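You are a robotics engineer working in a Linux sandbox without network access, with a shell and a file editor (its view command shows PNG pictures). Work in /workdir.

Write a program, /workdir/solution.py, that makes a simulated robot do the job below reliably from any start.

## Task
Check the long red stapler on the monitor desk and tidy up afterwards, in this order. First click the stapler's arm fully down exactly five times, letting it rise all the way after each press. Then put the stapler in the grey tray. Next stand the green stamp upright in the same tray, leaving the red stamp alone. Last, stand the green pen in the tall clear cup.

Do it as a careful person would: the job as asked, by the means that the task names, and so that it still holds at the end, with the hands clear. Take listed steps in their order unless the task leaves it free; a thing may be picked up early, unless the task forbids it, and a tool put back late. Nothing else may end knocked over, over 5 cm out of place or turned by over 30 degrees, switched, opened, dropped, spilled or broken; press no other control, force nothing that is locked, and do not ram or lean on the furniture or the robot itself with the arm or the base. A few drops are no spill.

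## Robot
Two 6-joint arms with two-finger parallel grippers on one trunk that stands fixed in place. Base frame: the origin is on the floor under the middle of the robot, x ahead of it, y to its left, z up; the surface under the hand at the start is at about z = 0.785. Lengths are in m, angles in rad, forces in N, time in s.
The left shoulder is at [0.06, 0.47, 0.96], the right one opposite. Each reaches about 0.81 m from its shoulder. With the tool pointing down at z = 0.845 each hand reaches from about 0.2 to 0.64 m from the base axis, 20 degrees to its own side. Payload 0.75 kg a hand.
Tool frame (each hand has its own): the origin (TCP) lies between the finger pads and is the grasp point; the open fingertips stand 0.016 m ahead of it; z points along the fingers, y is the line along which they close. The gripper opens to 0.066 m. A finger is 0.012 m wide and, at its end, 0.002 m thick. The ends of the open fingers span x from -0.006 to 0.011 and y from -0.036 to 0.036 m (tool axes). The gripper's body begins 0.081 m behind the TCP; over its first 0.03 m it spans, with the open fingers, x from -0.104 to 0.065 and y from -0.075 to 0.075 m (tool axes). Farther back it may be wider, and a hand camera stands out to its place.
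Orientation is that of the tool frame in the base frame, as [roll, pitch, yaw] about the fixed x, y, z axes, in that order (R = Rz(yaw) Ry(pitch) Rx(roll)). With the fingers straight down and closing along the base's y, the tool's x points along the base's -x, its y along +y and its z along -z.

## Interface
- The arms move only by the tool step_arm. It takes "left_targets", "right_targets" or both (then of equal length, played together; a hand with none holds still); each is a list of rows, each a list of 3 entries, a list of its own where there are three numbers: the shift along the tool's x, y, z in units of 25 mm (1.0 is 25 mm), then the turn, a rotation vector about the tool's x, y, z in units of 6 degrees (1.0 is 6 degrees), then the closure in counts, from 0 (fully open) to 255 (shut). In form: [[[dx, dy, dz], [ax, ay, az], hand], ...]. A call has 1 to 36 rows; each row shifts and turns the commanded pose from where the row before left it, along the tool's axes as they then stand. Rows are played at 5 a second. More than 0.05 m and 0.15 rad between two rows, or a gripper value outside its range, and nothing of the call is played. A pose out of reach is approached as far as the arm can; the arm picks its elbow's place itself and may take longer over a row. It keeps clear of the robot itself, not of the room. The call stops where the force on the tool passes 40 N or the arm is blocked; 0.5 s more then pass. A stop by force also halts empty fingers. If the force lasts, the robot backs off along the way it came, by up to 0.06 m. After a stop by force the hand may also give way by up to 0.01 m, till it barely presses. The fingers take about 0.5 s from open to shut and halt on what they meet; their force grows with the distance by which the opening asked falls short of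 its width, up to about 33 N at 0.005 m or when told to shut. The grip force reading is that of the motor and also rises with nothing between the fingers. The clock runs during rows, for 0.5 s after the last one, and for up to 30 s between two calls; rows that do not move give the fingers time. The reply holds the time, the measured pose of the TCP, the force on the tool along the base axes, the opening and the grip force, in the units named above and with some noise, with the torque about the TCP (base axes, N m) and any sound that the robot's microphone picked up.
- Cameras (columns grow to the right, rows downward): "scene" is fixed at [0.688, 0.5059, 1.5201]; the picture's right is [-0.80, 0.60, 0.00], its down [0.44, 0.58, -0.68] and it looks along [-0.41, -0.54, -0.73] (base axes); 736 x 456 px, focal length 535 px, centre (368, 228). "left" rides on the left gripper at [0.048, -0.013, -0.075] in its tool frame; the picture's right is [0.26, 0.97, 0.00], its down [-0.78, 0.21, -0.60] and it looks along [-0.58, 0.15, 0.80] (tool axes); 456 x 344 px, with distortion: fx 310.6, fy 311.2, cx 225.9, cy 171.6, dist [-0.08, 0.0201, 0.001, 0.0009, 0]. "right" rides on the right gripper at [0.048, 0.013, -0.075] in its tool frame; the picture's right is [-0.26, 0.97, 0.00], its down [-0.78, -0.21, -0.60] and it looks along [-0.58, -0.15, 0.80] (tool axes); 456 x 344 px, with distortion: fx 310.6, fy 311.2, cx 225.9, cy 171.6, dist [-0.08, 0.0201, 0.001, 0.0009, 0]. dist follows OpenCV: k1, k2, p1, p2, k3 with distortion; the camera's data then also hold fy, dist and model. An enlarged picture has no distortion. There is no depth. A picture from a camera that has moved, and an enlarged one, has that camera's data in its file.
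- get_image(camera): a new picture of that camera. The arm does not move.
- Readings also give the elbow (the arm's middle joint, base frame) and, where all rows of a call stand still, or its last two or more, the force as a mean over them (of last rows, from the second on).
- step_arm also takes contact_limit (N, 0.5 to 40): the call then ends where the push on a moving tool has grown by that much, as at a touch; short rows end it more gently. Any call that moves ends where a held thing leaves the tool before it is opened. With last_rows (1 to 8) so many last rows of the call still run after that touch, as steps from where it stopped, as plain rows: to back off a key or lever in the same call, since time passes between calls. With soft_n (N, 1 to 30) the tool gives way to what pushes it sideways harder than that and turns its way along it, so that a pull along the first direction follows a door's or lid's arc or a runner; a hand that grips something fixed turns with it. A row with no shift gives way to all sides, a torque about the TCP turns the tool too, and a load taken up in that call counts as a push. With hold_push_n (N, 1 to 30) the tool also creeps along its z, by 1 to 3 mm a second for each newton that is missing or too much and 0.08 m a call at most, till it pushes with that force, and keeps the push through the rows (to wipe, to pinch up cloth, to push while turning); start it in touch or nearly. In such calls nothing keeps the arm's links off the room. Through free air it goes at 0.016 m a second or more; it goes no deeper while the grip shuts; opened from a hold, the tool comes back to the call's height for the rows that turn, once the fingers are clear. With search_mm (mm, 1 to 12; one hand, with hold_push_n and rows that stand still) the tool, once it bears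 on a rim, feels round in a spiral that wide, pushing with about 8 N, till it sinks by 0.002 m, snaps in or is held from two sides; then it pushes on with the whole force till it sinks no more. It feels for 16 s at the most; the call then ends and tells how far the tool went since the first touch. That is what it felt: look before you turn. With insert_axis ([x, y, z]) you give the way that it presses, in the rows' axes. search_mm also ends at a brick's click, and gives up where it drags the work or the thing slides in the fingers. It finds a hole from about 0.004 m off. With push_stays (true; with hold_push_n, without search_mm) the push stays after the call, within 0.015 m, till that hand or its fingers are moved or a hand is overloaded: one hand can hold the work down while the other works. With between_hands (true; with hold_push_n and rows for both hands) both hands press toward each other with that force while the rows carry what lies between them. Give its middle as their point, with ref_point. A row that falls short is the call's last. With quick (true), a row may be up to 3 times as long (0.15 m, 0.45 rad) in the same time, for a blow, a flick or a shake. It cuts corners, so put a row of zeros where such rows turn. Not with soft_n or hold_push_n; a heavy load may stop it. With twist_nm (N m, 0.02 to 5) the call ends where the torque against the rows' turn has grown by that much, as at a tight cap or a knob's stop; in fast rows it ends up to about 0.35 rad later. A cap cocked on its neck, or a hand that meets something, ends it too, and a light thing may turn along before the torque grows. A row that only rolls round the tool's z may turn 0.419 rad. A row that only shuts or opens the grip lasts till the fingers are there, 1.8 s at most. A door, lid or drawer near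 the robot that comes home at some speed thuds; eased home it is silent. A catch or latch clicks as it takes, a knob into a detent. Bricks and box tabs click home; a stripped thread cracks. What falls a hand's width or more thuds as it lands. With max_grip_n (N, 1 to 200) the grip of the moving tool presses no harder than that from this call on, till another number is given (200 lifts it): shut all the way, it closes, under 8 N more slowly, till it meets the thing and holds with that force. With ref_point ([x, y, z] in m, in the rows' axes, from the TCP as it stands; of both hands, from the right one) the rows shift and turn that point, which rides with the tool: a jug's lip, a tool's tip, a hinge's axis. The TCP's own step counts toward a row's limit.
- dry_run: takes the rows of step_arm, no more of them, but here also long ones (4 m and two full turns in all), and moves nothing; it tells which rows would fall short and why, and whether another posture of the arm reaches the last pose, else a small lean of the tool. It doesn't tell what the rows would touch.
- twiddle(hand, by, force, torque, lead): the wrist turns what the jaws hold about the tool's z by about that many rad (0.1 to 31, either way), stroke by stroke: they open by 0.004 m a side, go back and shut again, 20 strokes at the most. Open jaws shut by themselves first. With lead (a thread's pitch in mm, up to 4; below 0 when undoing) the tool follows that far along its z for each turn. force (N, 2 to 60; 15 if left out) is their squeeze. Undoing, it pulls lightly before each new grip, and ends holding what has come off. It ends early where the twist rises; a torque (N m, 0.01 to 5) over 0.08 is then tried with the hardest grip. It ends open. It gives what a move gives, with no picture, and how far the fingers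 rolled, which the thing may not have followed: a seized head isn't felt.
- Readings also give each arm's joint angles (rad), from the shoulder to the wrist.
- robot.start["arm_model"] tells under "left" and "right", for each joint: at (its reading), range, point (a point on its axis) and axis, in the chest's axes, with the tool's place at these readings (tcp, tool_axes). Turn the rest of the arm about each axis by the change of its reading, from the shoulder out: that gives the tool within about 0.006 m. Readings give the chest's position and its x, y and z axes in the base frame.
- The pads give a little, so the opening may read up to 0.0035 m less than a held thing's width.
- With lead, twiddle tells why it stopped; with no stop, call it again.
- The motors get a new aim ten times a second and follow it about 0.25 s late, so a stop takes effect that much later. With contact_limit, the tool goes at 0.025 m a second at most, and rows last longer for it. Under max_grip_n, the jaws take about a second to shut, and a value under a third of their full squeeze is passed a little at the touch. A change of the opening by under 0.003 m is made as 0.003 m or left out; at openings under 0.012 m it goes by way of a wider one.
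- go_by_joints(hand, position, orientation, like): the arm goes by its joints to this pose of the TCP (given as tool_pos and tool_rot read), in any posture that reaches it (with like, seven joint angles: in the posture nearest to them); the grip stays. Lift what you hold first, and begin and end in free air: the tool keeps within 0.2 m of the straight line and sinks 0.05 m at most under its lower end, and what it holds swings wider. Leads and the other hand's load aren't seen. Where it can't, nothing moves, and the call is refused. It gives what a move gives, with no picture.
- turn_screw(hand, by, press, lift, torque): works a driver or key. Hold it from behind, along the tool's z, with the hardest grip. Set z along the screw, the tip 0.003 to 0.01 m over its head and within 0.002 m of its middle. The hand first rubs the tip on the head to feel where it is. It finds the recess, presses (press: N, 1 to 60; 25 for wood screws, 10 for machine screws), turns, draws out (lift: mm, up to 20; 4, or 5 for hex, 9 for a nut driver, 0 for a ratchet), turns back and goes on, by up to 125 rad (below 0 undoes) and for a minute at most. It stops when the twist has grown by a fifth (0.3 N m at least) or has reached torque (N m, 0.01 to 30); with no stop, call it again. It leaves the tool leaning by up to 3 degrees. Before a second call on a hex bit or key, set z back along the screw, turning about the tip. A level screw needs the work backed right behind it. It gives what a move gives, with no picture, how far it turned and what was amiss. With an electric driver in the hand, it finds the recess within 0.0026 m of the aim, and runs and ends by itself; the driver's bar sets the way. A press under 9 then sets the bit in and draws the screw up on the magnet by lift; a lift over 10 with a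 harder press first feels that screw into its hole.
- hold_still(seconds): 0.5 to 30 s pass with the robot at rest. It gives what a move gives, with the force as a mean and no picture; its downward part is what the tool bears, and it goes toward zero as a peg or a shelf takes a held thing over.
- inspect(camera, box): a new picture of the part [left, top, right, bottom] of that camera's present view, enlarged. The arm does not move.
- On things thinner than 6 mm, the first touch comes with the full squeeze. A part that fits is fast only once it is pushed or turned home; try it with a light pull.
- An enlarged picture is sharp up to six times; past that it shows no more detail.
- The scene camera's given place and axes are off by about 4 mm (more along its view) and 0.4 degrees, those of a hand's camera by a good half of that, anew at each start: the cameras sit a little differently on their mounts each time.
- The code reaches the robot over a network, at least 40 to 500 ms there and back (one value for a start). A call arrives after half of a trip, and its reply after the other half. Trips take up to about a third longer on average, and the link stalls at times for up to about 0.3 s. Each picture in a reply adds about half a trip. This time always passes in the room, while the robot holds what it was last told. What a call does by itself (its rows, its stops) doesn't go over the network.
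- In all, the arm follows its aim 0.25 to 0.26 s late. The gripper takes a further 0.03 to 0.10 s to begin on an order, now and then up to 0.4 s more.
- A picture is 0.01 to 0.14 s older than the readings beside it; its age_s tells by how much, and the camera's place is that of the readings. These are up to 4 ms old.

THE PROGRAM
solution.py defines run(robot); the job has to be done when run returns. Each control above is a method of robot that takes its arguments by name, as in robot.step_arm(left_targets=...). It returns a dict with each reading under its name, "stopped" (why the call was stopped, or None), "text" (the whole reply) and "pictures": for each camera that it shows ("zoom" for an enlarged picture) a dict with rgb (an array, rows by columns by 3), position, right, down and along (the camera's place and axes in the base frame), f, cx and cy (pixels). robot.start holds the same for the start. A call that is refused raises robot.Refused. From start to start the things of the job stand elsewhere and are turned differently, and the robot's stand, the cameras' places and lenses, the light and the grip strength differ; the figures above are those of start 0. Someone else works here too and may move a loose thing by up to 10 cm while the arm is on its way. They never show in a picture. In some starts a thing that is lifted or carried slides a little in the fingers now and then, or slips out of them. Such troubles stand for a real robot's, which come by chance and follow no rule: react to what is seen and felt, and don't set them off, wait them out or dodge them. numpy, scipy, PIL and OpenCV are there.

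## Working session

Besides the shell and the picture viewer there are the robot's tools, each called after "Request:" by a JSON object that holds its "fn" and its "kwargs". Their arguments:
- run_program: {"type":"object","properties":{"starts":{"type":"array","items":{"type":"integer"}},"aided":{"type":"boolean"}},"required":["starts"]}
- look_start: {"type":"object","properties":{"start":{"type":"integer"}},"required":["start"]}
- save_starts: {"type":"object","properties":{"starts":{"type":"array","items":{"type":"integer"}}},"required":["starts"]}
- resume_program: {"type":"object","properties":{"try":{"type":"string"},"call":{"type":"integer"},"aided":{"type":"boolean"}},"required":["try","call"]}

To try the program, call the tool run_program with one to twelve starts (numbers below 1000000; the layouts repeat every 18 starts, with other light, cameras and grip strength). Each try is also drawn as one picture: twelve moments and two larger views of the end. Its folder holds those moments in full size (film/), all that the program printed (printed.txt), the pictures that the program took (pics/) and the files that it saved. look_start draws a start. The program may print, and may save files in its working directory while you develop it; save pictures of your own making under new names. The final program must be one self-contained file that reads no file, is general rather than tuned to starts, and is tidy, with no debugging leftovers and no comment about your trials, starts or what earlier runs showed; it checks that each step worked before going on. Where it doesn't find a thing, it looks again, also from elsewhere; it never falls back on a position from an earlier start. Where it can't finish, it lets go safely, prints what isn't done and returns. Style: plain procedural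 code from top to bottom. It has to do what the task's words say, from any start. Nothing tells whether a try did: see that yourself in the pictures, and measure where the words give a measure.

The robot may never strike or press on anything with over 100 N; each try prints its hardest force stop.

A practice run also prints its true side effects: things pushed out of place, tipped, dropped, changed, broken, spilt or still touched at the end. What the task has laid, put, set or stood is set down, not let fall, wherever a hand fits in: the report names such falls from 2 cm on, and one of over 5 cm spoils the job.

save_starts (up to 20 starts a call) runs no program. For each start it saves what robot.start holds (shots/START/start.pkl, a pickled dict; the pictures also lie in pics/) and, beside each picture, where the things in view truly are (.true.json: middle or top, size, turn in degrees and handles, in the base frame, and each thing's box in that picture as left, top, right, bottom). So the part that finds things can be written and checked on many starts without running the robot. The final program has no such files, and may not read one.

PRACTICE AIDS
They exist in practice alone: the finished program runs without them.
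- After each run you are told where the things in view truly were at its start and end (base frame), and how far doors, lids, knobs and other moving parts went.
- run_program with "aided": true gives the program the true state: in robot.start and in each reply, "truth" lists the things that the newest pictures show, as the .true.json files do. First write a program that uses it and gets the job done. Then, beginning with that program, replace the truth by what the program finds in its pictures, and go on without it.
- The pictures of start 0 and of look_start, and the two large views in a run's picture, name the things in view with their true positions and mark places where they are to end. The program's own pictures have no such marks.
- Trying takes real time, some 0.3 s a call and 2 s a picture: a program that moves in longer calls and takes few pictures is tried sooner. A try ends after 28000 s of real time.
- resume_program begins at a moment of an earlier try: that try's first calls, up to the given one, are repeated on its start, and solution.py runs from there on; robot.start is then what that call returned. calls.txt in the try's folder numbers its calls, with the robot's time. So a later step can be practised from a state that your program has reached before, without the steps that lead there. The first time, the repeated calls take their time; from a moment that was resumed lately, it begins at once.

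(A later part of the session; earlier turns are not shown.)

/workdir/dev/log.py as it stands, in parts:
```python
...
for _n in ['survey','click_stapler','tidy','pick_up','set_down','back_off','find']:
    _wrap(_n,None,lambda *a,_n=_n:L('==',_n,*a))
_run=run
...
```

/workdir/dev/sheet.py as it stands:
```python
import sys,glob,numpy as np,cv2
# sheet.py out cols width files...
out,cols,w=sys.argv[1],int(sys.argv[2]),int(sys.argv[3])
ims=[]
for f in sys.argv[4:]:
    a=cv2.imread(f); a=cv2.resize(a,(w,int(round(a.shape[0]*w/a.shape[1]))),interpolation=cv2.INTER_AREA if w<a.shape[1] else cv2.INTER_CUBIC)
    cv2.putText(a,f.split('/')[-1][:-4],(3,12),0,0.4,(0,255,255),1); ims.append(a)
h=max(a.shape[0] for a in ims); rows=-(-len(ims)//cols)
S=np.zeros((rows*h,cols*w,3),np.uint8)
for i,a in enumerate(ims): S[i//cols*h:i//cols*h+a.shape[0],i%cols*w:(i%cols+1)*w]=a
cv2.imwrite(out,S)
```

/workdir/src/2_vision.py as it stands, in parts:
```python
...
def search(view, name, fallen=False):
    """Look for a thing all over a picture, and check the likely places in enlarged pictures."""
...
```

Request:
{"fn": "run_program", "kwargs": {"starts": [0,1,2,4,5,6,7,8], "aided": true}}

```text
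start 0: the program crashed; ended at 497 s after 285 calls; force stops 0; side effects: clear cup tipped; clear cup was pushed out of place; picture: runs/007_start0/film.png
truly, at the start (base frame, m): stapler arm middle [0.43, 0.045, 0.826], turned to -0.0 degrees (shut 0.0, open 9.0); stapler middle [0.431, 0.045, 0.801], turned -166.0 degrees; scrap tray top [0.316, -0.136, 0.788], turned 102.0 degrees; passed stamp middle [0.56, 0.03, 0.82], turned -90.0 degrees; pen middle [0.431, 0.227, 0.79], turned -89.0 degrees; tall sample cup middle [0.383, 0.149, 0.828], turned -108.0 degrees; scrap tray middle [0.316, -0.136, 0.796], turned 102.0 degrees; computer power button middle [0.627, 0.235, 0.914], slid to -0.0 (shut 0.0, open 0.004); reject stamp middle [0.53, 0.3, 0.82], turned -90.0 degrees
truly, at the end (base frame, m): stapler arm middle [0.349, -0.129, 0.829], turned to -0.0 degrees (shut 0.0, open 9.0); stapler middle [0.349, -0.13, 0.804], turned 102.0 degrees; passed stamp middle [0.28, -0.186, 0.823], turned -79.0 degrees; pen middle [0.455, 0.181, 0.79], turned -112.0 degrees; tall sample cup middle [0.353, 0.119, 0.803], turned -57.0 degrees; scrap tray middle [0.316, -0.136, 0.796], turned 102.0 degrees; reject stamp middle [0.53, 0.3, 0.82], turned -90.0 degrees; die plug knob middle [0.513, -0.494, 1.052], slid to 0.0 (shut 0.0, open 0.035)
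truly, parts that move: stapler arm turns from 0 (shut) to 9 (open) degrees: -0 at the start, -0 to 9 on the way, -0 at the end; computer power button slides from 0 (shut) to 4 (open) mm: -0 at the start, -0 to -0 on the way, -0 at the end; die plug knob slides from 0 (shut) to 35 (open) mm: 0 at the start, 0 to 0 on the way, 0 at the end; melt flow tester start button slides from 0 (shut) to 4 (open) mm: -0 at the start, -0 to -0 on the way, -0 at the end; melt flow tester heat button slides from 0 (shut) to 4 (open) mm: -0 at the start, -0 to -0 on the way, -0 at the end; right desk outlet switch turns from 0 (shut) to 24 (open) degrees: 24 at the start, 24 to 24 on the way, 24 at the end; melt flow tester purge button slides from 0 (shut) to 4 (open) mm: -0 at the start, -0 to -0 on the way, -0 at the end
Trouble: the pen slipped out of the fingers.
Traceback (most recent call last):
  File "solution.py", line 1322, in run
    try:_run(_R(robot))
        ~~~~^^^^^^^^^^^
  File "solution.py", line 1223, in run
    while steps and attempt(*steps[0][1:]):
                    ~~~~~~~^^^^^^^^^^^^^^^
  File "solution.py", line 1205, in attempt
    step(*arguments)
    ~~~~^^^^^^^^^^^^
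  File "solution.py", line 1259, in g
    try:r=f(*a,**k)
          ~^^^^^^^^
  File "solution.py", line 1166, in tidy
    check_desk()
    ~~~~~~~~~~^^
  File "solution.py", line 908, in check_desk
    find(name, needed=False)
    ~~~~^^^^^^^^^^^^^^^^^^^^
  File "solution.py", line 1258, in g
    if before:before(*a,**k)
              ~~~~~~^^^^^^^^
TypeError: <lambda>() got an unexpected keyword argument 'needed'

start 1: the program ran to its end; ended at 426 s after 311 calls; force stops 0; side effects: none; picture: runs/007_start1/film.png
truly, at the start (base frame, m): stapler arm middle [0.474, 0.143, 0.826], turned to -0.0 degrees (shut 0.0, open 9.0); stapler middle [0.474, 0.144, 0.801], turned -107.0 degrees; scrap tray top [0.359, -0.178, 0.788], turned -41.0 degrees; passed stamp middle [0.56, 0.03, 0.82], turned -90.0 degrees; pen middle [0.308, 0.183, 0.79], turned -131.0 degrees; tall sample cup middle [0.419, 0.267, 0.828], turned 56.0 degrees; scrap tray middle [0.359, -0.178, 0.796], turned -41.0 degrees; computer power button middle [0.627, 0.235, 0.914], slid to -0.0 (shut 0.0, open 0.004); reject stamp middle [0.53, 0.3, 0.82], turned -90.0 degrees; tied cable bundle middle [0.676, 0.116, 0.799], turned -78.0 degrees
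truly, at the end (base frame, m): stapler arm middle [0.384, -0.148, 0.829], turned to -0.0 degrees (shut 0.0, open 9.0); stapler middle [0.385, -0.149, 0.804], turned 138.0 degrees; scrap tray top [0.359, -0.178, 0.788], turned -40.0 degrees; passed stamp middle [0.297, -0.164, 0.823], turned -131.0 degrees; pen middle [0.418, 0.277, 0.859], turned 96.0 degrees; tall sample cup middle [0.419, 0.267, 0.828], turned 56.0 degrees; reject stamp middle [0.53, 0.3, 0.82], turned -90.0 degrees; scrap tray middle [0.359, -0.178, 0.796], turned -40.0 degrees; computer power button middle [0.627, 0.235, 0.914], slid to -0.0 (shut 0.0, open 0.004); computer monitor middle [0.735, 0.535, 1.062], turned -90.0 degrees; die plug knob middle [0.513, -0.494, 1.052], slid to 0.0 (shut 0.0, open 0.035)
truly, parts that move: stapler arm turns from 0 (shut) to 9 (open) degrees: -0 at the start, -0 to 9 on the way, -0 at the end; computer power button slides from 0 (shut) to 4 (open) mm: -0 at the start, -0 to -0 on the way, -0 at the end; melt flow tester start button slides from 0 (shut) to 4 (open) mm: -0 at the start, -0 to -0 on the way, -0 at the end; die plug knob slides from 0 (shut) to 35 (open) mm: 0 at the start, 0 to 0 on the way, 0 at the end; melt flow tester heat button slides from 0 (shut) to 4 (open) mm: -0 at the start, -0 to -0 on the way, -0 at the end; melt flow tester purge button slides from 0 (shut) to 4 (open) mm: -0 at the start, -0 to -0 on the way, -0 at the end; right desk outlet switch turns from 0 (shut) to 24 (open) degrees: 24 at the start, 24 to 24 on the way, 24 at the end
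All done.

start 2: the program ran to its end; ended at 605 s after 410 calls; force stops 1, the hardest at 40 N; side effects: none; picture: runs/007_start2/film.png
truly, at the start (base frame, m): stapler arm middle [0.404, -0.024, 0.826], turned to -0.0 degrees (shut 0.0, open 9.0); stapler middle [0.405, -0.024, 0.801], turned -176.0 degrees; scrap tray top [0.449, -0.26, 0.788], turned 112.0 degrees; passed stamp middle [0.56, -0.02, 0.82], turned -90.0 degrees; pen middle [0.388, 0.238, 0.79], turned 89.0 degrees; tall sample cup middle [0.433, 0.061, 0.828], turned -90.0 degrees; scrap tray middle [0.449, -0.26, 0.796], turned 112.0 degrees; computer power button middle [0.627, 0.185, 0.914], slid to -0.0 (shut 0.0, open 0.004); reject stamp middle [0.53, 0.25, 0.82], turned -90.0 degrees
truly, at the end (base frame, m): stapler arm middle [0.478, -0.248, 0.829], turned to -0.0 degrees (shut 0.0, open 9.0); stapler middle [0.479, -0.249, 0.804], turned 112.0 degrees; scrap tray top [0.449, -0.258, 0.788], turned 112.0 degrees; passed stamp middle [0.392, -0.239, 0.823], turned 112.0 degrees; pen middle [0.423, 0.062, 0.86], turned 148.0 degrees; tall sample cup middle [0.433, 0.061, 0.828], turned -89.0 degrees; scrap tray middle [0.449, -0.258, 0.796], turned 112.0 degrees; reject stamp middle [0.53, 0.25, 0.82], turned -90.0 degrees
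truly, parts that move: stapler arm turns from 0 (shut) to 9 (open) degrees: -0 at the start, -0 to 9 on the way, -0 at the end; computer power button slides from 0 (shut) to 4 (open) mm: -0 at the start, -0 to -0 on the way, -0 at the end; die plug knob slides from 0 (shut) to 35 (open) mm: 0 at the start, 0 to 0 on the way, 0 at the end; right desk outlet switch turns from 0 (shut) to 24 (open) degrees: 24 at the start, 24 to 24 on the way, 24 at the end; melt flow tester start button slides from 0 (shut) to 4 (open) mm: -0 at the start, -0 to -0 on the way, -0 at the end; melt flow tester heat button slides from 0 (shut) to 4 (open) mm: -0 at the start, -0 to -0 on the way, -0 at the end; melt flow tester purge button slides from 0 (shut) to 4 (open) mm: -0 at the start, -0 to -0 on the way, -0 at the end
Trouble: the right arm was stopped: stopped in row 4 (right hand): the force on the tool passed its limit at 40 N (the readings are from after the stop); the commanded pose is now the measured one.
Trouble: the fingers missed the pen.
Trouble: the fingers missed the pen.
Trouble: the fingers missed the pen.
Trouble: the fingers missed the pen.
Trouble: the fingers missed the pen.
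Trouble: the fingers missed the pen.
Trouble: the fingers missed the pen.
Not done: put the pen in the cup; see that the stapler has stayed; see that the green stamp has stayed; see that the pen has stayed.

start 4: the program ran to its end; ended at 357 s after 247 calls; force stops 0; side effects: none; picture: runs/007_start4/film.png
truly, at the start (base frame, m): stapler arm middle [0.4, 0.002, 0.826], turned to -0.0 degrees (shut 0.0, open 9.0); stapler middle [0.4, 0.003, 0.801], turned -100.0 degrees; scrap tray top [0.369, -0.236, 0.788], turned 64.0 degrees; passed stamp middle [0.56, -0.02, 0.82], turned -90.0 degrees; pen middle [0.376, 0.213, 0.79], turned 136.0 degrees; tall sample cup middle [0.474, 0.042, 0.828], turned 76.0 degrees; scrap tray middle [0.369, -0.236, 0.796], turned 64.0 degrees; reject stamp middle [0.53, 0.25, 0.82], turned -90.0 degrees; computer power button middle [0.627, 0.185, 0.914], slid to -0.0 (shut 0.0, open 0.004); die plug knob middle [0.513, -0.544, 1.052], slid to 0.0 (shut 0.0, open 0.035)
truly, at the end (base frame, m): stapler arm middle [0.408, -0.254, 0.829], turned to -0.0 degrees (shut 0.0, open 9.0); stapler middle [0.409, -0.253, 0.804], turned -116.0 degrees; scrap tray top [0.369, -0.236, 0.788], turned 64.0 degrees; passed stamp middle [0.37, -0.17, 0.823], turned 129.0 degrees; pen middle [0.476, 0.032, 0.859], turned 107.0 degrees; tall sample cup middle [0.474, 0.042, 0.828], turned 76.0 degrees; scrap tray middle [0.369, -0.236, 0.796], turned 64.0 degrees; die plug knob middle [0.513, -0.544, 1.052], slid to 0.0 (shut 0.0, open 0.035); reject stamp middle [0.53, 0.25, 0.82], turned -90.0 degrees
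truly, parts that move: stapler arm turns from 0 (shut) to 9 (open) degrees: -0 at the start, -0 to 9 on the way, -0 at the end; computer power button slides from 0 (shut) to 4 (open) mm: -0 at the start, -0 to -0 on the way, -0 at the end; die plug knob slides from 0 (shut) to 35 (open) mm: 0 at the start, 0 to 0 on the way, 0 at the end; melt flow tester start button slides from 0 (shut) to 4 (open) mm: -0 at the start, -0 to -0 on the way, -0 at the end; right desk outlet switch turns from 0 (shut) to 24 (open) degrees: 24 at the start, 24 to 24 on the way, 24 at the end; melt flow tester heat button slides from 0 (shut) to 4 (open) mm: -0 at the start, -0 to -0 on the way, -0 at the end
All done.

start 5: the program ran to its end; ended at 355 s after 247 calls; force stops 0; side effects: none; picture: runs/007_start5/film.png
truly, at the start (base frame, m): stapler arm middle [0.322, 0.008, 0.826], turned to -0.0 degrees (shut 0.0, open 9.0); stapler middle [0.321, 0.009, 0.801], turned -21.0 degrees; scrap tray top [0.32, -0.19, 0.788], turned 58.0 degrees; passed stamp middle [0.51, -0.02, 0.82], turned -90.0 degrees; pen middle [0.277, 0.222, 0.79], turned 3.0 degrees; tall sample cup middle [0.367, 0.106, 0.828], turned 85.0 degrees; scrap tray middle [0.32, -0.19, 0.796], turned 58.0 degrees; computer power button middle [0.577, 0.185, 0.914], slid to -0.0 (shut 0.0, open 0.004); reject stamp middle [0.48, 0.25, 0.82], turned -90.0 degrees; tied cable bundle middle [0.626, 0.066, 0.799], turned -78.0 degrees; power adapter middle [0.615, -0.095, 0.801], turned -98.0 degrees
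truly, at the end (base frame, m): stapler arm middle [0.356, -0.213, 0.829], turned to -0.0 degrees (shut 0.0, open 9.0); stapler middle [0.356, -0.212, 0.804], turned -122.0 degrees; passed stamp middle [0.329, -0.148, 0.823], turned -121.0 degrees; pen middle [0.358, 0.111, 0.859], turned -25.0 degrees; tall sample cup middle [0.367, 0.106, 0.828], turned 85.0 degrees; scrap tray middle [0.32, -0.19, 0.796], turned 58.0 degrees; reject stamp middle [0.48, 0.25, 0.82], turned -90.0 degrees; computer power button middle [0.577, 0.185, 0.914], slid to -0.0 (shut 0.0, open 0.004)
truly, parts that move: stapler arm turns from 0 (shut) to 9 (open) degrees: -0 at the start, -0 to 9 on the way, -0 at the end; computer power button slides from 0 (shut) to 4 (open) mm: -0 at the start, -0 to -0 on the way, -0 at the end; melt flow tester start button slides from 0 (shut) to 4 (open) mm: -0 at the start, -0 to -0 on the way, -0 at the end; melt flow tester heat button slides from 0 (shut) to 4 (open) mm: -0 at the start, -0 to -0 on the way, -0 at the end; right desk outlet switch turns from 0 (shut) to 24 (open) degrees: 24 at the start, 24 to 24 on the way, 24 at the end; die plug knob slides from 0 (shut) to 35 (open) mm: 0 at the start, 0 to 0 on the way, 0 at the end
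All done.

start 6: the program ran to its end; ended at 406 s after 246 calls; force stops 0; side effects: none; picture: runs/007_start6/film.png
truly, at the start (base frame, m): stapler arm middle [0.457, -0.044, 0.826], turned to -0.0 degrees (shut 0.0, open 9.0); stapler middle [0.456, -0.044, 0.801], turned -8.0 degrees; scrap tray top [0.353, -0.228, 0.788], turned -164.0 degrees; passed stamp middle [0.56, -0.02, 0.82], turned -90.0 degrees; pen middle [0.311, 0.209, 0.79], turned -138.0 degrees; tall sample cup middle [0.414, 0.172, 0.828], turned -29.0 degrees; scrap tray middle [0.353, -0.228, 0.796], turned -164.0 degrees; reject stamp middle [0.53, 0.25, 0.82], turned -90.0 degrees; computer power button middle [0.627, 0.185, 0.914], slid to -0.0 (shut 0.0, open 0.004); power adapter middle [0.665, -0.095, 0.801], turned -98.0 degrees; adapter cord middle [0.717, -0.254, 0.789]
truly, at the end (base frame, m): stapler arm middle [0.361, -0.261, 0.829], turned to -0.0 degrees (shut 0.0, open 9.0); stapler middle [0.363, -0.261, 0.804], turned -164.0 degrees; scrap tray top [0.353, -0.228, 0.788], turned -164.0 degrees; passed stamp middle [0.383, -0.187, 0.823], turned -163.0 degrees; pen middle [0.405, 0.169, 0.859], turned -179.0 degrees; tall sample cup middle [0.414, 0.172, 0.828], turned -29.0 degrees; scrap tray middle [0.353, -0.228, 0.796], turned -164.0 degrees; reject stamp middle [0.53, 0.25, 0.82], turned -90.0 degrees; computer power button middle [0.627, 0.185, 0.914], slid to -0.0 (shut 0.0, open 0.004)
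truly, parts that move: stapler arm turns from 0 (shut) to 9 (open) degrees: -0 at the start, -0 to 9 on the way, -0 at the end; computer power button slides from 0 (shut) to 4 (open) mm: -0 at the start, -0 to -0 on the way, -0 at the end; die plug knob slides from 0 (shut) to 35 (open) mm: 0 at the start, 0 to 0 on the way, 0 at the end; melt flow tester start button slides from 0 (shut) to 4 (open) mm: -0 at the start, -0 to -0 on the way, -0 at the end; melt flow tester heat button slides from 0 (shut) to 4 (open) mm: -0 at the start, -0 to -0 on the way, -0 at the end; melt flow tester purge button slides from 0 (shut) to 4 (open) mm: -0 at the start, -0 to -0 on the way, -0 at the end; melt flow bench drawer slides from 0 (shut) to 410 (open) mm: 0 at the start, 0 to 0 on the way, 0 at the end; melt flow tester cut button slides from 0 (shut) to 4 (open) mm: -0 at the start, -0 to -0 on the way, -0 at the end
All done.

start 7: the program crashed; ended at 55 s after 32 calls; force stops 0; side effects: none; picture: runs/007_start7/film.png
truly, at the start (base frame, m): stapler arm middle [0.379, 0.089, 0.826], turned to -0.0 degrees (shut 0.0, open 9.0); stapler middle [0.379, 0.088, 0.801], turned 89.0 degrees; scrap tray top [0.399, -0.188, 0.788], turned 26.0 degrees; passed stamp middle [0.56, 0.03, 0.82], turned -90.0 degrees; pen middle [0.36, 0.227, 0.79], turned -18.0 degrees; tall sample cup middle [0.447, 0.152, 0.828], turned 103.0 degrees; scrap tray middle [0.399, -0.188, 0.796], turned 26.0 degrees; computer power button middle [0.627, 0.235, 0.914], slid to -0.0 (shut 0.0, open 0.004); reject stamp middle [0.53, 0.3, 0.82], turned -90.0 degrees; tied cable bundle middle [0.676, 0.116, 0.799], turned -78.0 degrees
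truly, at the end (base frame, m): stapler arm middle [0.379, 0.089, 0.826], turned to -0.0 degrees (shut 0.0, open 9.0); stapler middle [0.379, 0.088, 0.801], turned 89.0 degrees; scrap tray top [0.399, -0.188, 0.788], turned 26.0 degrees; passed stamp middle [0.56, 0.03, 0.82], turned -90.0 degrees; pen middle [0.36, 0.227, 0.79], turned -18.0 degrees; tall sample cup middle [0.447, 0.152, 0.828], turned 103.0 degrees; scrap tray middle [0.399, -0.188, 0.796], turned 26.0 degrees; reject stamp middle [0.53, 0.3, 0.82], turned -90.0 degrees; computer power button middle [0.627, 0.235, 0.914], slid to -0.0 (shut 0.0, open 0.004)
truly, parts that move: stapler arm turns from 0 (shut) to 9 (open) degrees: -0 at the start, -0 to -0 on the way, -0 at the end; computer power button slides from 0 (shut) to 4 (open) mm: -0 at the start, -0 to -0 on the way, -0 at the end; melt flow tester start button slides from 0 (shut) to 4 (open) mm: -0 at the start, -0 to -0 on the way, -0 at the end; die plug knob slides from 0 (shut) to 35 (open) mm: 0 at the start, 0 to 0 on the way, 0 at the end
Traceback (most recent call last):
  File "solution.py", line 1322, in run
    try:_run(_R(robot))
        ~~~~^^^^^^^^^^^
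  File "solution.py", line 1223, in run
    while steps and attempt(*steps[0][1:]):
                    ~~~~~~~^^^^^^^^^^^^^^^
  File "solution.py", line 1205, in attempt
    step(*arguments)
    ~~~~^^^^^^^^^^^^
  File "solution.py", line 1259, in g
    try:r=f(*a,**k)
          ~^^^^^^^^
  File "solution.py", line 988, in click_stapler
    check_desk()
    ~~~~~~~~~~^^
  File "solution.py", line 908, in check_desk
    find(name, needed=False)
    ~~~~^^^^^^^^^^^^^^^^^^^^
  File "solution.py", line 1258, in g
    if before:before(*a,**k)
              ~~~~~~^^^^^^^^
TypeError: <lambda>() got an unexpected keyword argument 'needed'

start 8: the program ran to its end; ended at 375 s after 249 calls; force stops 0; side effects: none; picture: runs/007_start8/film.png
truly, at the start (base frame, m): stapler arm middle [0.382, -0.002, 0.826], turned to -0.0 degrees (shut 0.0, open 9.0); stapler middle [0.381, -0.001, 0.801], turned -42.0 degrees; scrap tray top [0.377, -0.225, 0.788], turned 101.0 degrees; passed stamp middle [0.56, -0.02, 0.82], turned -90.0 degrees; pen middle [0.274, 0.152, 0.79], turned 54.0 degrees; tall sample cup middle [0.434, 0.198, 0.828], turned 90.0 degrees; scrap tray middle [0.377, -0.225, 0.796], turned 101.0 degrees; reject stamp middle [0.53, 0.25, 0.82], turned -90.0 degrees; computer power button middle [0.627, 0.185, 0.914], slid to -0.0 (shut 0.0, open 0.004); power adapter middle [0.665, -0.095, 0.801], turned -98.0 degrees
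truly, at the end (base frame, m): stapler arm middle [0.412, -0.218, 0.829], turned to -0.0 degrees (shut 0.0, open 9.0); stapler middle [0.412, -0.22, 0.804], turned 101.0 degrees; scrap tray top [0.377, -0.221, 0.788], turned 101.0 degrees; passed stamp middle [0.342, -0.187, 0.823], turned -78.0 degrees; pen middle [0.438, 0.208, 0.859], turned -110.0 degrees; tall sample cup middle [0.434, 0.198, 0.828], turned 90.0 degrees; reject stamp middle [0.53, 0.25, 0.82], turned -90.0 degrees; scrap tray middle [0.377, -0.221, 0.796], turned 101.0 degrees; computer power button middle [0.627, 0.185, 0.914], slid to -0.0 (shut 0.0, open 0.004); computer monitor middle [0.735, 0.485, 1.062], turned -90.0 degrees
truly, parts that move: stapler arm turns from 0 (shut) to 9 (open) degrees: -0 at the start, -0 to 9 on the way, -0 at the end; computer power button slides from 0 (shut) to 4 (open) mm: -0 at the start, -0 to -0 on the way, -0 at the end; die plug knob slides from 0 (shut) to 35 (open) mm: 0 at the start, 0 to 0 on the way, 0 at the end; melt flow tester start button slides from 0 (shut) to 4 (open) mm: -0 at the start, -0 to -0 on the way, -0 at the end; melt flow tester heat button slides from 0 (shut) to 4 (open) mm: -0 at the start, -0 to -0 on the way, -0 at the end; melt flow tester purge button slides from 0 (shut) to 4 (open) mm: -0 at the start, -0 to -0 on the way, -0 at the end; right desk outlet switch turns from 0 (shut) to 24 (open) degrees: 24 at the start, 24 to 24 on the way, 24 at the end
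All done.
```

```bash
cd /workdir; sed -i "s/_wrap(_n,None,lambda \*a,_n=_n:/_wrap(_n,None,lambda *a,_n=_n,**k:/" dev/log.py; sed -n '/== pick_up pen/,$p' runs/007_start0/log.txt | cut -c1-330; echo ------7; tail -8 runs/007_start7/log.txt | cut -c1-200
```

```text
 421.5 c239 == pick_up pen
 421.5 c239 PLAN pen left tilt 10 turn -0 [-30.3  -0.   13.1] 
 429.9 c240  travel r [ 188.  -218.8 1135.2] miss [-0.2  1.1  0.2] 0.2deg q [ 1.1 -0.6  2.   0.   1.2 -0. ] w66.0
 437.6 c242  travel l [431.1 263.8 852.2] miss [0.3 1.6 2.7] 1.1deg q [-0.4  0.4  1.8 -0.2  0.9  1.2] w28.1
 437.6 c243  see v089 left f292 pen+76/72
 437.6 c244  see v090 scene f1754 pen?86/33 red+91/50 cup?67/5
 437.6 c245  see v091 right f1204 pen+70/67 red+100/70 cup+84/100
 437.6 c245  look pen True moved [-0.1  0.1 -0. ] [ 0.   0.  -0.1] at [432.1 225.1 789.7] err [ 1.4 -0.7]
 443.8 c247  reach l [431.2 259.2 824.6] miss [ 0.1 -0.4  0.1] 0.4deg F [ 3.8 -1.7  0.9] w28.1
 443.8 c248  see v092 left f292 pen+76/66
 443.8 c248  look pen True moved [-0.1 -0.1  0. ] [ 0. -0.  0.] at [432.  225.  789.7] err [ 1.3 -0.8]
 446.8 c249  reach l [431.2 255.3 802.9] miss [-0.3  0.1  0.1] 0.3deg F [ 4.2 -1.6  6.6] w28.1
 451.7 c252  fingers l 0 ->10.8 32.7
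 454.3 c253  reach l [431.3 255.3 826.9] miss [1.1 0.5 8.1] 1.0deg F [  2.1  -0.1 -10. ] w10.8
 454.3 c253 == set_down pen
 454.3 c254  see v093 left f292 pen?70/36
 454.3 c255  see v094 scene f1741 pen?100/19 red+92/41
 454.3 c256  see v095 right f1194 pen?100/17 red+100/44 cup+88/75
 454.3 c256  look pen False moved [ 0.4 -0.2  0.3] [ 0.1  0.1 -0.6] at [431.1 224.4 806.8] err held
 454.3 c256 == find cup
 454.3 c257  see v096 scene f2322 
 454.3 c258  see v097 left f323 pen?70/36
 454.3 c259  see v098 right f1300 pen?91/17 red+100/27 cup+92/81
 454.3 c259  look cup True moved [-0.2 -0.3 -0. ] [-0.  -0.  -0.2] at [381.7 147.1 785.3] err [-0.5 -0.5]
 460.8 c260  travel r [ 187.1 -216.9 1138.3] miss [1.4 0.2 0.3] 0.4deg q [ 1.1 -0.6  2.  -0.   1.1 -0. ] w66.0
 466.1 c262 TEXT stopped in row 20 (left hand): the held thing left the tool; the commanded pose is now the measured one ['heard: thud', 'stopped in row 20 (left hand): the held thing left the tool; the commanded pose is now the measured one']
 471.3 c262 !! play the pen slipped out of the fingers
 471.3 c262 == back_off
 474.8 c263  reach l [ 373.9  194.2 1010.7] miss [-2.3 -0.5 -2.3] 1.0deg F [ 0.9  0.5 -9.3] w0.0
 480.2 c264  travel l [ 225.5  253.9 1117.8] miss [ 1.5 -1.1 -1.2] 0.9deg q [-0.9 -0.5  1.9  0.   1.4 -0. ] w0.0
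 482.0 c265 == tidy pen
 482.0 c265 == find cup
 482.0 c266  see v099 scene f2322 cup-19/100
 482.0 c267  see v100 left f887 cup-16/100
 482.0 c268  see v101 right f1296 red+100/30 cup-11/100
 482.0 c268  look cup False moved [ 0. -0. -0.] [ 0. -0.  0.] at [381.7 147.1 785.3] err [19.5 19.5]
 482.0 c273  search scene cup False False 
 482.0 c275  see v102 left f1059 sta?100/19 tra+100/41 cup+67/52
 482.0 c275  search left cup False True [335.4 -25.4 785. ]
 482.0 c276  see v103 scene f2641 sta+100/70 tra+88/52 cup-25/81
 482.0 c277  see v104 left f1039 sta?100/19 tra+96/44 cup?58/52
 482.0 c278  see v105 right f916 sta?88/12 tra?100/11 cup-0/58
 482.0 c278  look cup False moved [-0.  0. -0.] [-0.  0.  0.] at [335.4 -25.3 785. ] err [-11.3 -95.5]
 482.0 c278 == find pen
 482.0 c282  see v106 scene f1749 red?100/22 pen+78/72
 482.0 c282  search scene pen False True [455.9 179.2 790. ]
 482.0 c283  see v107 scene f1741 red+95/30 pen+80/72
 482.0 c284  see v108 left f752 red?100/14 pen+77/89
 482.0 c284  look pen True moved [0.1 0.1 0. ] [-0.  0.  0.] at [456.  179.3 790. ] err [ 7.2 47.2]
 482.0 c285  see v109 scene f535 sta+100/100 gre+98/100 red+100/66 tra+89/83 cup-43/84 pen+80/72
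------7
  49.4 c28  see v013 right f292 sta+100/100 tra+96/41 pen+83/75 cup+91/100 gre+100/78 red+100/100
  53.8 c29  travel r [ 235.3 -265.5 1114.1] miss [-1.8  1.4 -0.4] 0.3deg q [ 0.8 -0.5  1.9  0.   1.4 -0. ] w65.9
  53.8 c30  see v014 right f292 sta+100/39 tra+100/62 cup+83/66 gre+100/100 red+100/100
  53.8 c30 == click_stapler
  53.8 c30 == find stapler
  53.8 c31  see v015 scene f1917 sta+100/100 tra?86/11 pen+100/70 cup+91/86
  53.8 c31  look stapler True moved [-0.3  0.1  0. ] [-0.   0.   0.1] at [375.6  89.9 785. ] err [-0.5 -0.1]
  53.8 c32  see v016 scene f610 sta+92/100 tra+98/100 pen+100/70 cup+87/94 gre+97/100 red-0/100
```

```bash
cd /workdir; grep -n -B6 -A3 "TEXT" runs/007_start2/log.txt | cut -c1-420; sed -n '/== set_down pen/,$p' runs/007_start2/log.txt | cut -c1-200 | sed -n '18,62p'
```

```text
182- 235.1 c156  look green stamp True moved [0.5 0.6 1. ] [-0.6 -0.3 -0. ] at [561.9 -21.6 810.5] err held
183- 235.1 c156 == find tray
184- 235.1 c157  see v058 scene f981 sta+100/100 gre?100/23 tra?64/70 pen+100/44
185- 235.1 c158  see v059 left f567 sta?100/22 tra+100/48 cup+86/100
186- 235.1 c158  look tray True moved [0.2 0.2 0. ] [0. 0. 0.] at [ 451.  -263.1  784.8] err [ 0.8 -1. ]
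187- 238.7 c159  travel l [ 180.6  213.8 1138.1] miss [ 1.1  0.5 -2.3] 0.8deg q [-1.2 -0.6  2.   0.   1.1 -0. ] w66.0
188: 238.7 c160 TEXT stopped in row 4 (right hand): the force on the tool passed its limit at 40 N (the readings are from after the stop); the commanded pose is now the measured one ['stops so far: 1, the hardest at 40 N', 'stopped in row 4 (right hand): the force on the tool passed its limit at 40 N (the readings are from after the stop); the commanded pose is now the measured one']
189- 244.3 c160 !! play the right arm was stopped: stopped in row 4 (right hand): the force on the tool passed its limit at 40 N (the readings are from after the stop); the commanded pose is now the measured one
190- 244.3 c160 == back_off
191- 246.4 c161  reach r [556.1 -23.9 880.3] miss [-0.5  0.3  6.1] 0.4deg F [-3.4 -4.4 -8.4] w47.0
 358.4 c234  reach l [420.   55.3 965.4] miss [ 0.2  0.8 -0.6] 0.0deg F [ 4.5 -9.7 -8.8] w9.0
 358.4 c235  see v090 scene f2788 pen?100/8 cup+97/94
 358.4 c235  look cup True moved [ 0.  -0.1 -0. ] [-0.  -0.  -0.1] at [434.4  56.5 785.2] err [-0.4  0.4]
 358.4 c236  see v091 left f292 pen?59/34
 358.4 c237  see v092 scene f2072 pen+96/39 red+100/31 cup+100/66
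 358.4 c238  see v093 right f892 pen+90/48 red?100/14 cup+100/52
 358.4 c238  look pen True moved [-0.3  0.3  0.1] [ 0.4 -0.1 -0.1] at [434.6  56.3 931.9] err held
 360.9 c239  reach l [419.7  55.  965.4] miss [ 0.3  0.2 -0.1] 0.2deg F [-1.5  0.7 -7.9] w9.0
 368.7 c243  reach l [419.7  55.  895.4] miss [0.1 0.5 0.3] 0.2deg F [-4.3 10.1  3.6] w9.0
 372.4 c246  fingers l 0.028 ->28.0 0.0
 375.6 c247  reach l [371.1  54.1 905.2] miss [-0.2 -0.4 -1.7] 0.4deg F [  4.9 -14.1  -9.1] w28.0
 384.9 c249  travel l [ 246.5  263.9 1126.9] miss [ 0.7 -3.9 -2.8] 0.9deg q [-0.8 -0.6  2.   0.   1.3 -0. ] w28.0
 386.1 c250 == find cup
 386.1 c251  see v094 scene f2788 pen-38/70 cup+100/92
 386.1 c251  look cup True moved [ 0.1 -0.1 -0. ] [-0. -0. -0.] at [434.6  56.4 785.2] err [-0.3  0.4]
 386.1 c251 == find pen
 386.1 c252  see v095 scene f2173 pen-38/70 cup+98/91
 386.1 c253  see v096 left f807 sta?17/9 tra+100/36 pen-22/70 cup+100/92
 386.1 c254  see v097 right f925 pen-33/72 red+97/100 cup+95/89
 386.1 c254  look pen False moved [0. 0. 0.] [0. 0. 0.] at [434.2  56.2 860.8] err [ 9.3 -1.7]
 386.1 c258  see v098 scene f2300 pen+89/69 cup+98/97
 386.1 c258  search scene pen False True [386.3 106.8 790. ]
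 386.1 c259  see v099 scene f2281 pen+91/69 cup+98/97
 386.1 c260  see v100 left f710 sta?0/11 tra+100/31 pen-0/70 cup+96/88
 386.1 c261  see v101 right f914 pen-0/75 cup+93/95
 386.1 c261  look pen True moved [-0.  0.  0.] [ 0.  0. -0.] at [386.3 106.8 790. ] err [-38.6  49. ]
 386.1 c262  see v102 scene f605 sta+100/100 gre+95/100 tra+65/62 pen+100/69 red+100/100 cup+97/97
 386.1 c262 == pick_up pen
 386.1 c262 PLAN pen left tilt 10 turn 180 [38.3  0.  13.1] 
 392.4 c263  travel r [ 207.3 -236.6 1123.6] miss [0.8 1.7 3.6] 0.7deg q [ 1.  -0.5  1.9 -0.   1.3  0. ] w66.0
 398.4 c265  travel l [354.6 141.8 852.4] miss [ 1.5 -0.4 -1.3] 0.4deg q [-0.8  0.3  1.8 -0.   0.8  0. ] w28.0
 398.4 c266  see v103 left f292 pen-0/67 cup+100/61
 398.4 c267  see v104 scene f2281 pen+91/69 cup+95/97
 398.4 c268  see v105 right f970 pen-0/75 cup+95/95
 398.4 c268  look pen True moved [0.3 0.1 0. ] [0.  0.  0.1] at [386.1 106.8 790. ] err [-38.4  49. ]
 401.6 c269  reach l [358.1 138.2 824.8] miss [-0.1  0.3 -0.1] 0.3deg F [-9.  10.5  3.3] w28.0
 401.6 c270  see v106 left f292 pen-0/67 cup?100/42
 401.6 c271  see v107 scene f2281 pen+93/69 cup+95/97
 401.6 c271  look pen True moved [0.1 0.  0. ] [0. 0. 0.] at [386.2 106.8 790. ] err [-38.3  49.1]
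 406.8 c274  reach l [360.7 135.4 803.1] miss [-0.1  0.5  0.6] 0.2deg F [ 4.7 -5.6 -4.8] w28.0
 410.5 c277  fingers l 0 ->0.0 18.7
 410.5 c277 !! pick_up the fingers missed the pen
 410.5 c277 == back_off
 413.8 c278  reach l [353.8 140.8 851.9] miss [ 1.6 -1.2  4.1] 0.7deg F [ -0.6   0.4 -10.9] w0.0
 418.3 c279  travel l [ 225.5  253.9 1117.8] miss [ 0.4 -2.2 -3.8] 1.0deg q [-0.9 -0.5  1.9  0.   1.4 -0. ] w0.0
```

```bash
cd /workdir; python3 dev/sheet.py /tmp/a.png 4 460 runs/007_start0/v092.jpg runs/007_start0/v093.jpg runs/007_start0/v095.jpg runs/007_start0/v100.jpg runs/007_start7/v016.jpg runs/007_start2/v095.jpg runs/007_start2/v096.jpg runs/007_start2/v098.jpg; sed -n 172,200p runs/007_start2/log.txt | cut -c1-170
```

```text
 215.8 c141  look green stamp True moved [ 0.2  0.1 -0. ] [ 0.  0. -0.] at [561.4 -23.2 785.3] err [0.6 0.7]
 221.1 c144  reach r [547.2 -23.3 854.1] miss [-0.3 -0.1 -0.4] 0.2deg F [4.7 5.2 0.7] w66.0
 221.1 c145  see v055 right f292 gre+98/100
 221.1 c145  look green stamp True moved [-0.1 -0.  -0. ] [-0. -0. -0.] at [561.4 -23.2 785.3] err [0.5 0.6]
 227.2 c149  reach r [561.3 -23.3 837.3] miss [ 1.4 -0.4  4. ] 0.5deg F [ 8.3 10.  -2.3] w66.0
 231.2 c152  fingers r 0 ->47.0 23.6
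 235.1 c154  reach r [559.9 -21.8 859.1] miss [-0.1 -1.1  0.7] 0.3deg F [23.4 30.5 -4.9] w47.0
 235.1 c154 == set_down green stamp
 235.1 c155  see v056 right f292 gre+84/50
 235.1 c156  see v057 scene f2556 gre+100/28
 235.1 c156  look green stamp True moved [0.5 0.6 1. ] [-0.6 -0.3 -0. ] at [561.9 -21.6 810.5] err held
 235.1 c156 == find tray
 235.1 c157  see v058 scene f981 sta+100/100 gre?100/23 tra?64/70 pen+100/44
 235.1 c158  see v059 left f567 sta?100/22 tra+100/48 cup+86/100
 235.1 c158  look tray True moved [0.2 0.2 0. ] [0. 0. 0.] at [ 451.  -263.1  784.8] err [ 0.8 -1. ]
 238.7 c159  travel l [ 180.6  213.8 1138.1] miss [ 1.1  0.5 -2.3] 0.8deg q [-1.2 -0.6  2.   0.   1.1 -0. ] w66.0
 238.7 c160 TEXT stopped in row 4 (right hand): the force on the tool passed its limit at 40 N (the readings are from after the stop); the commanded pose is now the measu
 244.3 c160 !! play the right arm was stopped: stopped in row 4 (right hand): the force on the tool passed its limit at 40 N (the readings are from after the stop); the c
 244.3 c160 == back_off
 246.4 c161  reach r [556.1 -23.9 880.3] miss [-0.5  0.3  6.1] 0.4deg F [-3.4 -4.4 -8.4] w47.0
 246.4 c161 == tidy green stamp
 246.4 c161 == set_down green stamp
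 246.4 c162  see v060 right f292 gre+79/52
 246.4 c163  see v061 scene f2531 gre+100/27
 246.4 c163  look green stamp True moved [ 0.2  0.3 -0. ] [ 0.1 -0.1  0. ] at [557.8 -24.7 826. ] err held
 246.4 c163 == find tray
 246.4 c164  see v062 scene f981 sta+100/100 gre?100/22 tra+67/70 pen+100/30
 246.4 c164  look tray True moved [0.1 0.1 0. ] [ 0.  0. -0.] at [ 451.1 -263.1  784.8] err [ 0.8 -0.9]
 246.4 c164  travel l [ 180.7  213.9 1138.1] miss [ 0.9  1.2 -2.7] 0.7deg q [-1.2 -0.6  2.   0.   1.1 -0. ] w66.0
```

View /tmp/a.png

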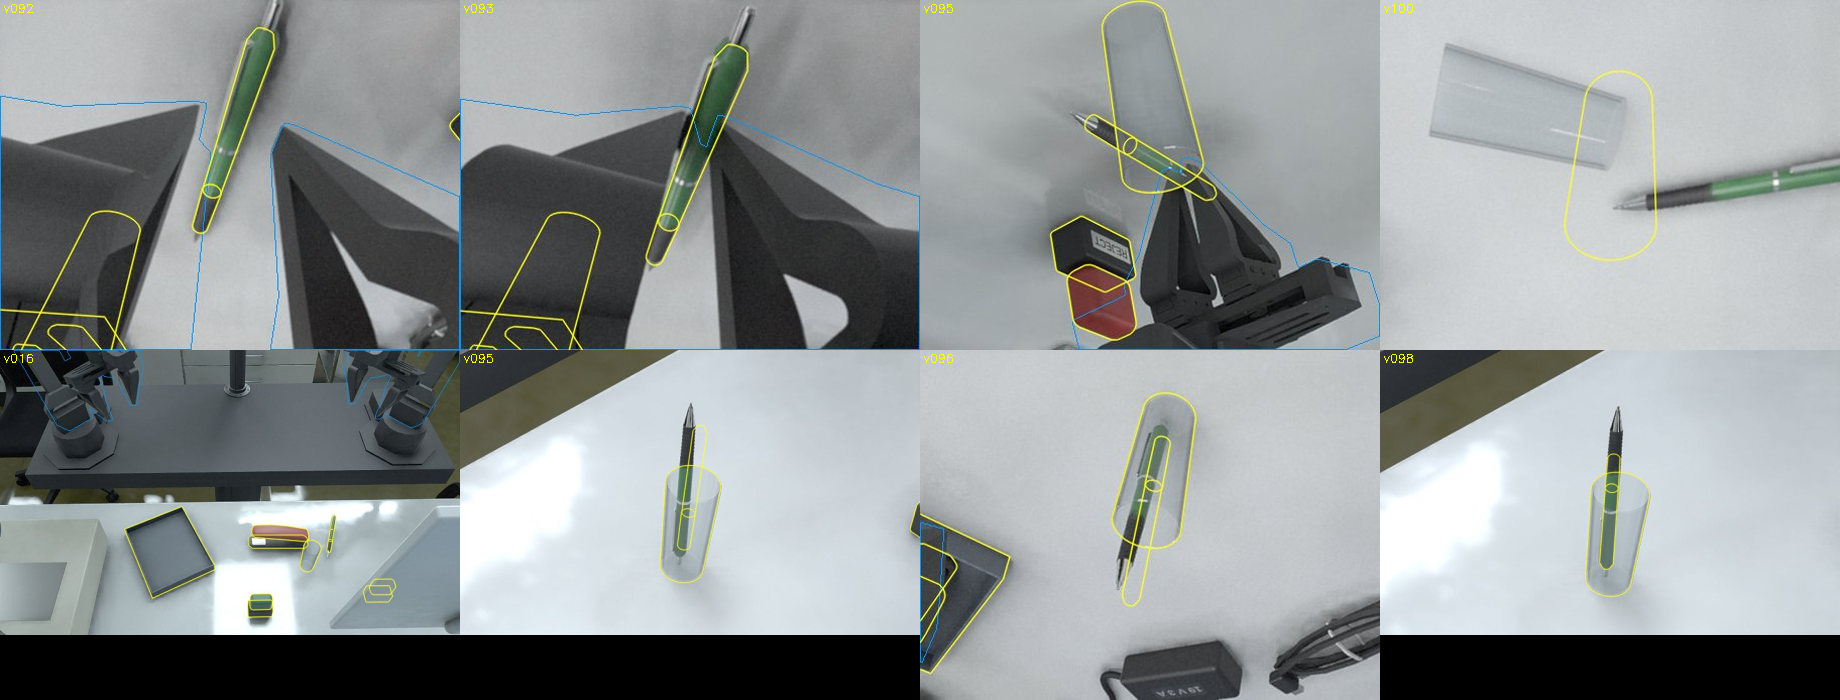

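View /workdir/runs/007_start0/film.png

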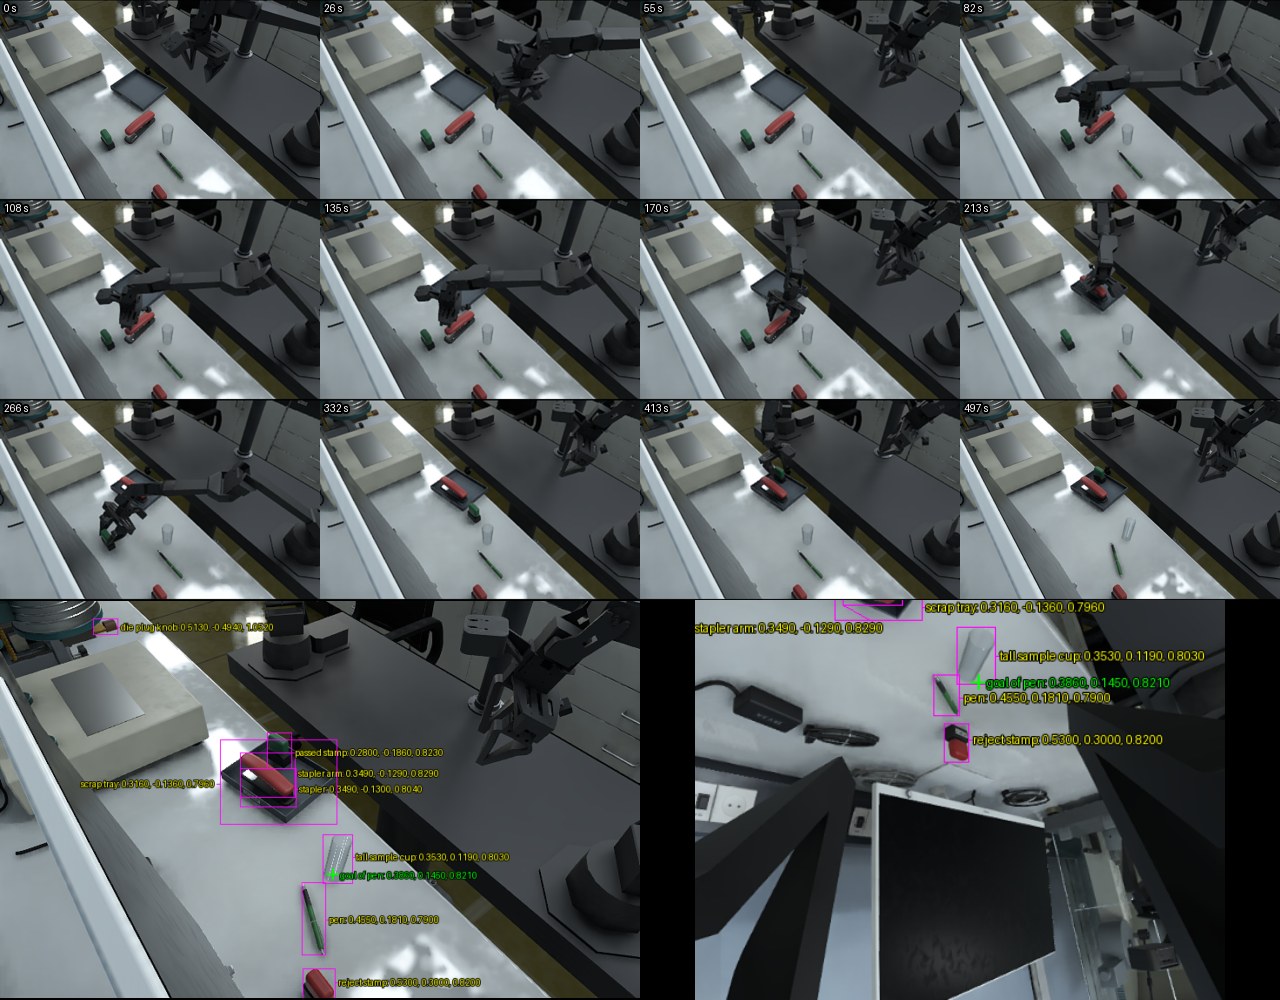

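```bash
cd /workdir; cat > dev/sumlog.py <<'E'
import sys,re,glob,numpy as np
for d in sorted(glob.glob('/workdir/runs/%s_start*'%sys.argv[1]),key=lambda s:int(s.split('start')[1])):
    if len(sys.argv)>2 and d.split('start')[1] not in sys.argv[2:]:continue
    try:T=open(d+'/log.txt').read().split('\n')
    except:continue
    out=[];F=0;ws=[];hold=False;q='';mv=[0,0];z=[]
    def flush():
        global F,ws,mv
        if out and (ws or F):out[-1]+=' q3=%s F%.0f w%s slid%.0f/%.0f'%(q,F,'>'.join(ws),*mv)
        F=0;ws=[];mv=[0,0]
    grab=False
    for l in T:
        m=re.search(r'PLAN (.*) (left|right) tilt (\S+) turn (\S+) \[ *(\S+).*\] (\w*)',l)
        if m:flush();out.append('%s %s t%s/%s%s%s'%(m[1][-5:],m[2][0],m[3],m[4],' @'+m[5] if m[1]=='pen' else '',' RELAY'*bool(m[6])));grab=0;q=''
        if 'press ' in l and not out:out.append('press '+l.split('press ')[1][0])
        m=re.search(r'F \[(.*?)\] w(\S+)',l) or re.search(r'aim-read \S+ \[(.*?)\]()',l)
        if m:
            F=max(F,np.linalg.norm(np.array(m[1].split(),float)))
            if hold and (not ws or abs(float(ws[-1])-float(m[2]))>.45):ws.append(m[2])
        m=re.search(r'travel . \[(.*?)\].* q \[(.*?)\]',l)
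        if m and float(m[1].split()[2])<1000 and not hold and (grab==0 or not out):q=m[2].split()[2];grab=1
        if ' fingers ' in l and '->' in l:hold=' 0 ->' in l
        m=re.search(r'look .* moved \[(.*?)\] \[(.*?)\].*held',l)
        if m:mv=[max(a,np.linalg.norm(np.array(b.split(),float))) for a,b in zip(mv,m.groups())]
        if '!!' in l:flush();hold=False;out.append('!!'+l.split('!!')[1][:48])
    flush();print(d.split('start')[1],' | '.join(out),T[-2][:16] if 'END' in T[-2] else 'NOEND')
E
python3 dev/sumlog.py 007 | cut -c1-520
```

```text
0 press l q3=0.9 F24 w slid0/0 | apler r t-30/180 q3=1. F26 w32.2 slid1/2 | stamp l t-40/90 RELAY q3=1. F27 w46.9 slid3/4 | stamp r t10/-0 q3=1. F22 w23.0 slid1/1 | pen l t10/-0 @-30.3 q3=1.8 F10 w10.8 slid1/1 | !! play the pen slipped out of the fingers q3=1.8 F9 w slid0/0 NOEND
1 press l q3=1.1 F24 w slid0/0 | apler l t10/180 RELAY q3=1.2 F24 w32.0 slid1/1 | apler r t0/180 q3=0.9 F23 w32.3>31.7 slid2/2 | stamp l t40/90 q3=0.9 F36 w47.2 slid2/2 | pen l t-10/-0 @36.7 q3=1.8 F16 w8.6 slid3/0  423.4 c311 END 
2 press r q3=0.9 F25 w slid0/0 | apler r t-30/180 q3=1.4 F27 w33.5>33.0 slid2/2 | stamp r t-40/-90 q3=0.9 F39 w47.0 slid1/1 | !! play the right arm was stopped: stopped in row  q3=0.9 F30 w slid3/3 | pen l t10/-0 @-30.3 q3=1.9 F17 w9.0 slid4/1 | pen l t10/180 @38.3 q3=1.8 F14 w slid0/0 | !! pick_up the fingers missed the pen q3=1.8 F11 w slid0/0 | pen l t10/180 @38.3 q3=1.8 F7 w slid0/0 | !! pick_up the fingers missed the pen q3=1.8 F11 w slid0/0 | pen l t10/180 @38.3 q3=1.8 F9 w slid0/0 | !! pick_up the fingers mi
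4 press l q3=0.9 F32 w slid0/0 | apler r t10/-0 q3=1. F19 w32.2 slid1/1 | stamp r t60/150 q3=1.6 F21 w23.2 slid4/4 | pen l t-10/180 @-36.7 q3=1.4 F22 w11.0 slid2/2  355.4 c247 END 
5 press l q3=1.2 F24 w slid0/0 | apler r t-10/-0 q3=1. F15 w34.8 slid1/1 | stamp r t-30/90 q3=0.9 F24 w47.0 slid1/1 | pen l t10/-0 @-30.3 q3=2.3 F21 w10.9 slid1/1  352.8 c247 END 
6 press r q3=0.9 F22 w slid0/0 | apler r t-20/-0 q3=1.1 F29 w34.7 slid4/2 | stamp r t-40/-90 q3=0.9 F36 w47.2 slid3/2 | pen l t10/180 @30.3 q3=2. F18 w8.6 slid1/1  402.4 c246 END 
7  NOEND
8 press l q3=1. F23 w slid0/0 | apler r t-10/180 q3=0.7 F28 w32.6>33.6 slid8/6 | stamp r t50/-90 q3=1. F26 w47.0 slid1/1 | pen l t10/-0 @-30.3 q3=1.8 F16 w10.9>10.2>9.0 slid1/1  371.4 c249 END 
```

```bash
cd /workdir; grep -n "pen" runs/007_start2/log.txt | grep -v "see v" | cut -c1-170 | head -22; python3 dev/sheet.py /tmp/a.png 4 460 runs/007_start2/v0{80,82,84,85,88,89,92,93}.jpg
```

```text
9:   0.0 c7  search scene pen False True [384.1 188.1 790. ]
230: 300.3 c196 == tidy pen
234: 300.3 c197 == find pen
236: 300.3 c198  look pen True moved [ 0.2 -0.1 -0. ] [ 0.  0. -0.] at [387.5 192.9 790. ] err [ -2.5 -40.5]
238: 300.3 c199 == pick_up pen
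239: 300.3 c199 PLAN pen left tilt 10 turn -0 [-30.3  -0.   13.1] 
244: 313.3 c204  look pen True moved [ 0.3  0.2 -0. ] [-0.   0.   0.1] at [387.5 193.1 790. ] err [ -2.3 -40.4]
247: 320.4 c209  look pen True moved [-0.   0.2 -0. ] [-0.   0.   0.1] at [387.5 193.3 790. ] err [ -2.3 -40.2]
251: 330.0 c215 == set_down pen
255: 330.0 c218  look pen False moved [-0.1  0.  -0.5] [-0.2  0.   0.1] at [384.5 194.9 809.8] err held
266: 347.2 c227  look pen True moved [ 1.5  1.5 -2.9] [-0.6 -1.1 -0. ] at [435.8  58.8 951.6] err held
274: 358.4 c238  look pen True moved [-0.3  0.3  0.1] [ 0.4 -0.1 -0.1] at [434.6  56.3 931.9] err held
283: 386.1 c251 == find pen
287: 386.1 c254  look pen False moved [0. 0. 0.] [0. 0. 0.] at [434.2  56.2 860.8] err [ 9.3 -1.7]
289: 386.1 c258  search scene pen False True [386.3 106.8 790. ]
293: 386.1 c261  look pen True moved [-0.  0.  0.] [ 0.  0. -0.] at [386.3 106.8 790. ] err [-38.6  49. ]
295: 386.1 c262 == pick_up pen
296: 386.1 c262 PLAN pen left tilt 10 turn 180 [38.3  0.  13.1] 
302: 398.4 c268  look pen True moved [0.3 0.1 0. ] [0.  0.  0.1] at [386.1 106.8 790. ] err [-38.4  49. ]
306: 401.6 c271  look pen True moved [0.1 0.  0. ] [0. 0. 0.] at [386.2 106.8 790. ] err [-38.3  49.1]
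309: 410.5 c277 !! pick_up the fingers missed the pen
313: 419.8 c280 == tidy pen
```

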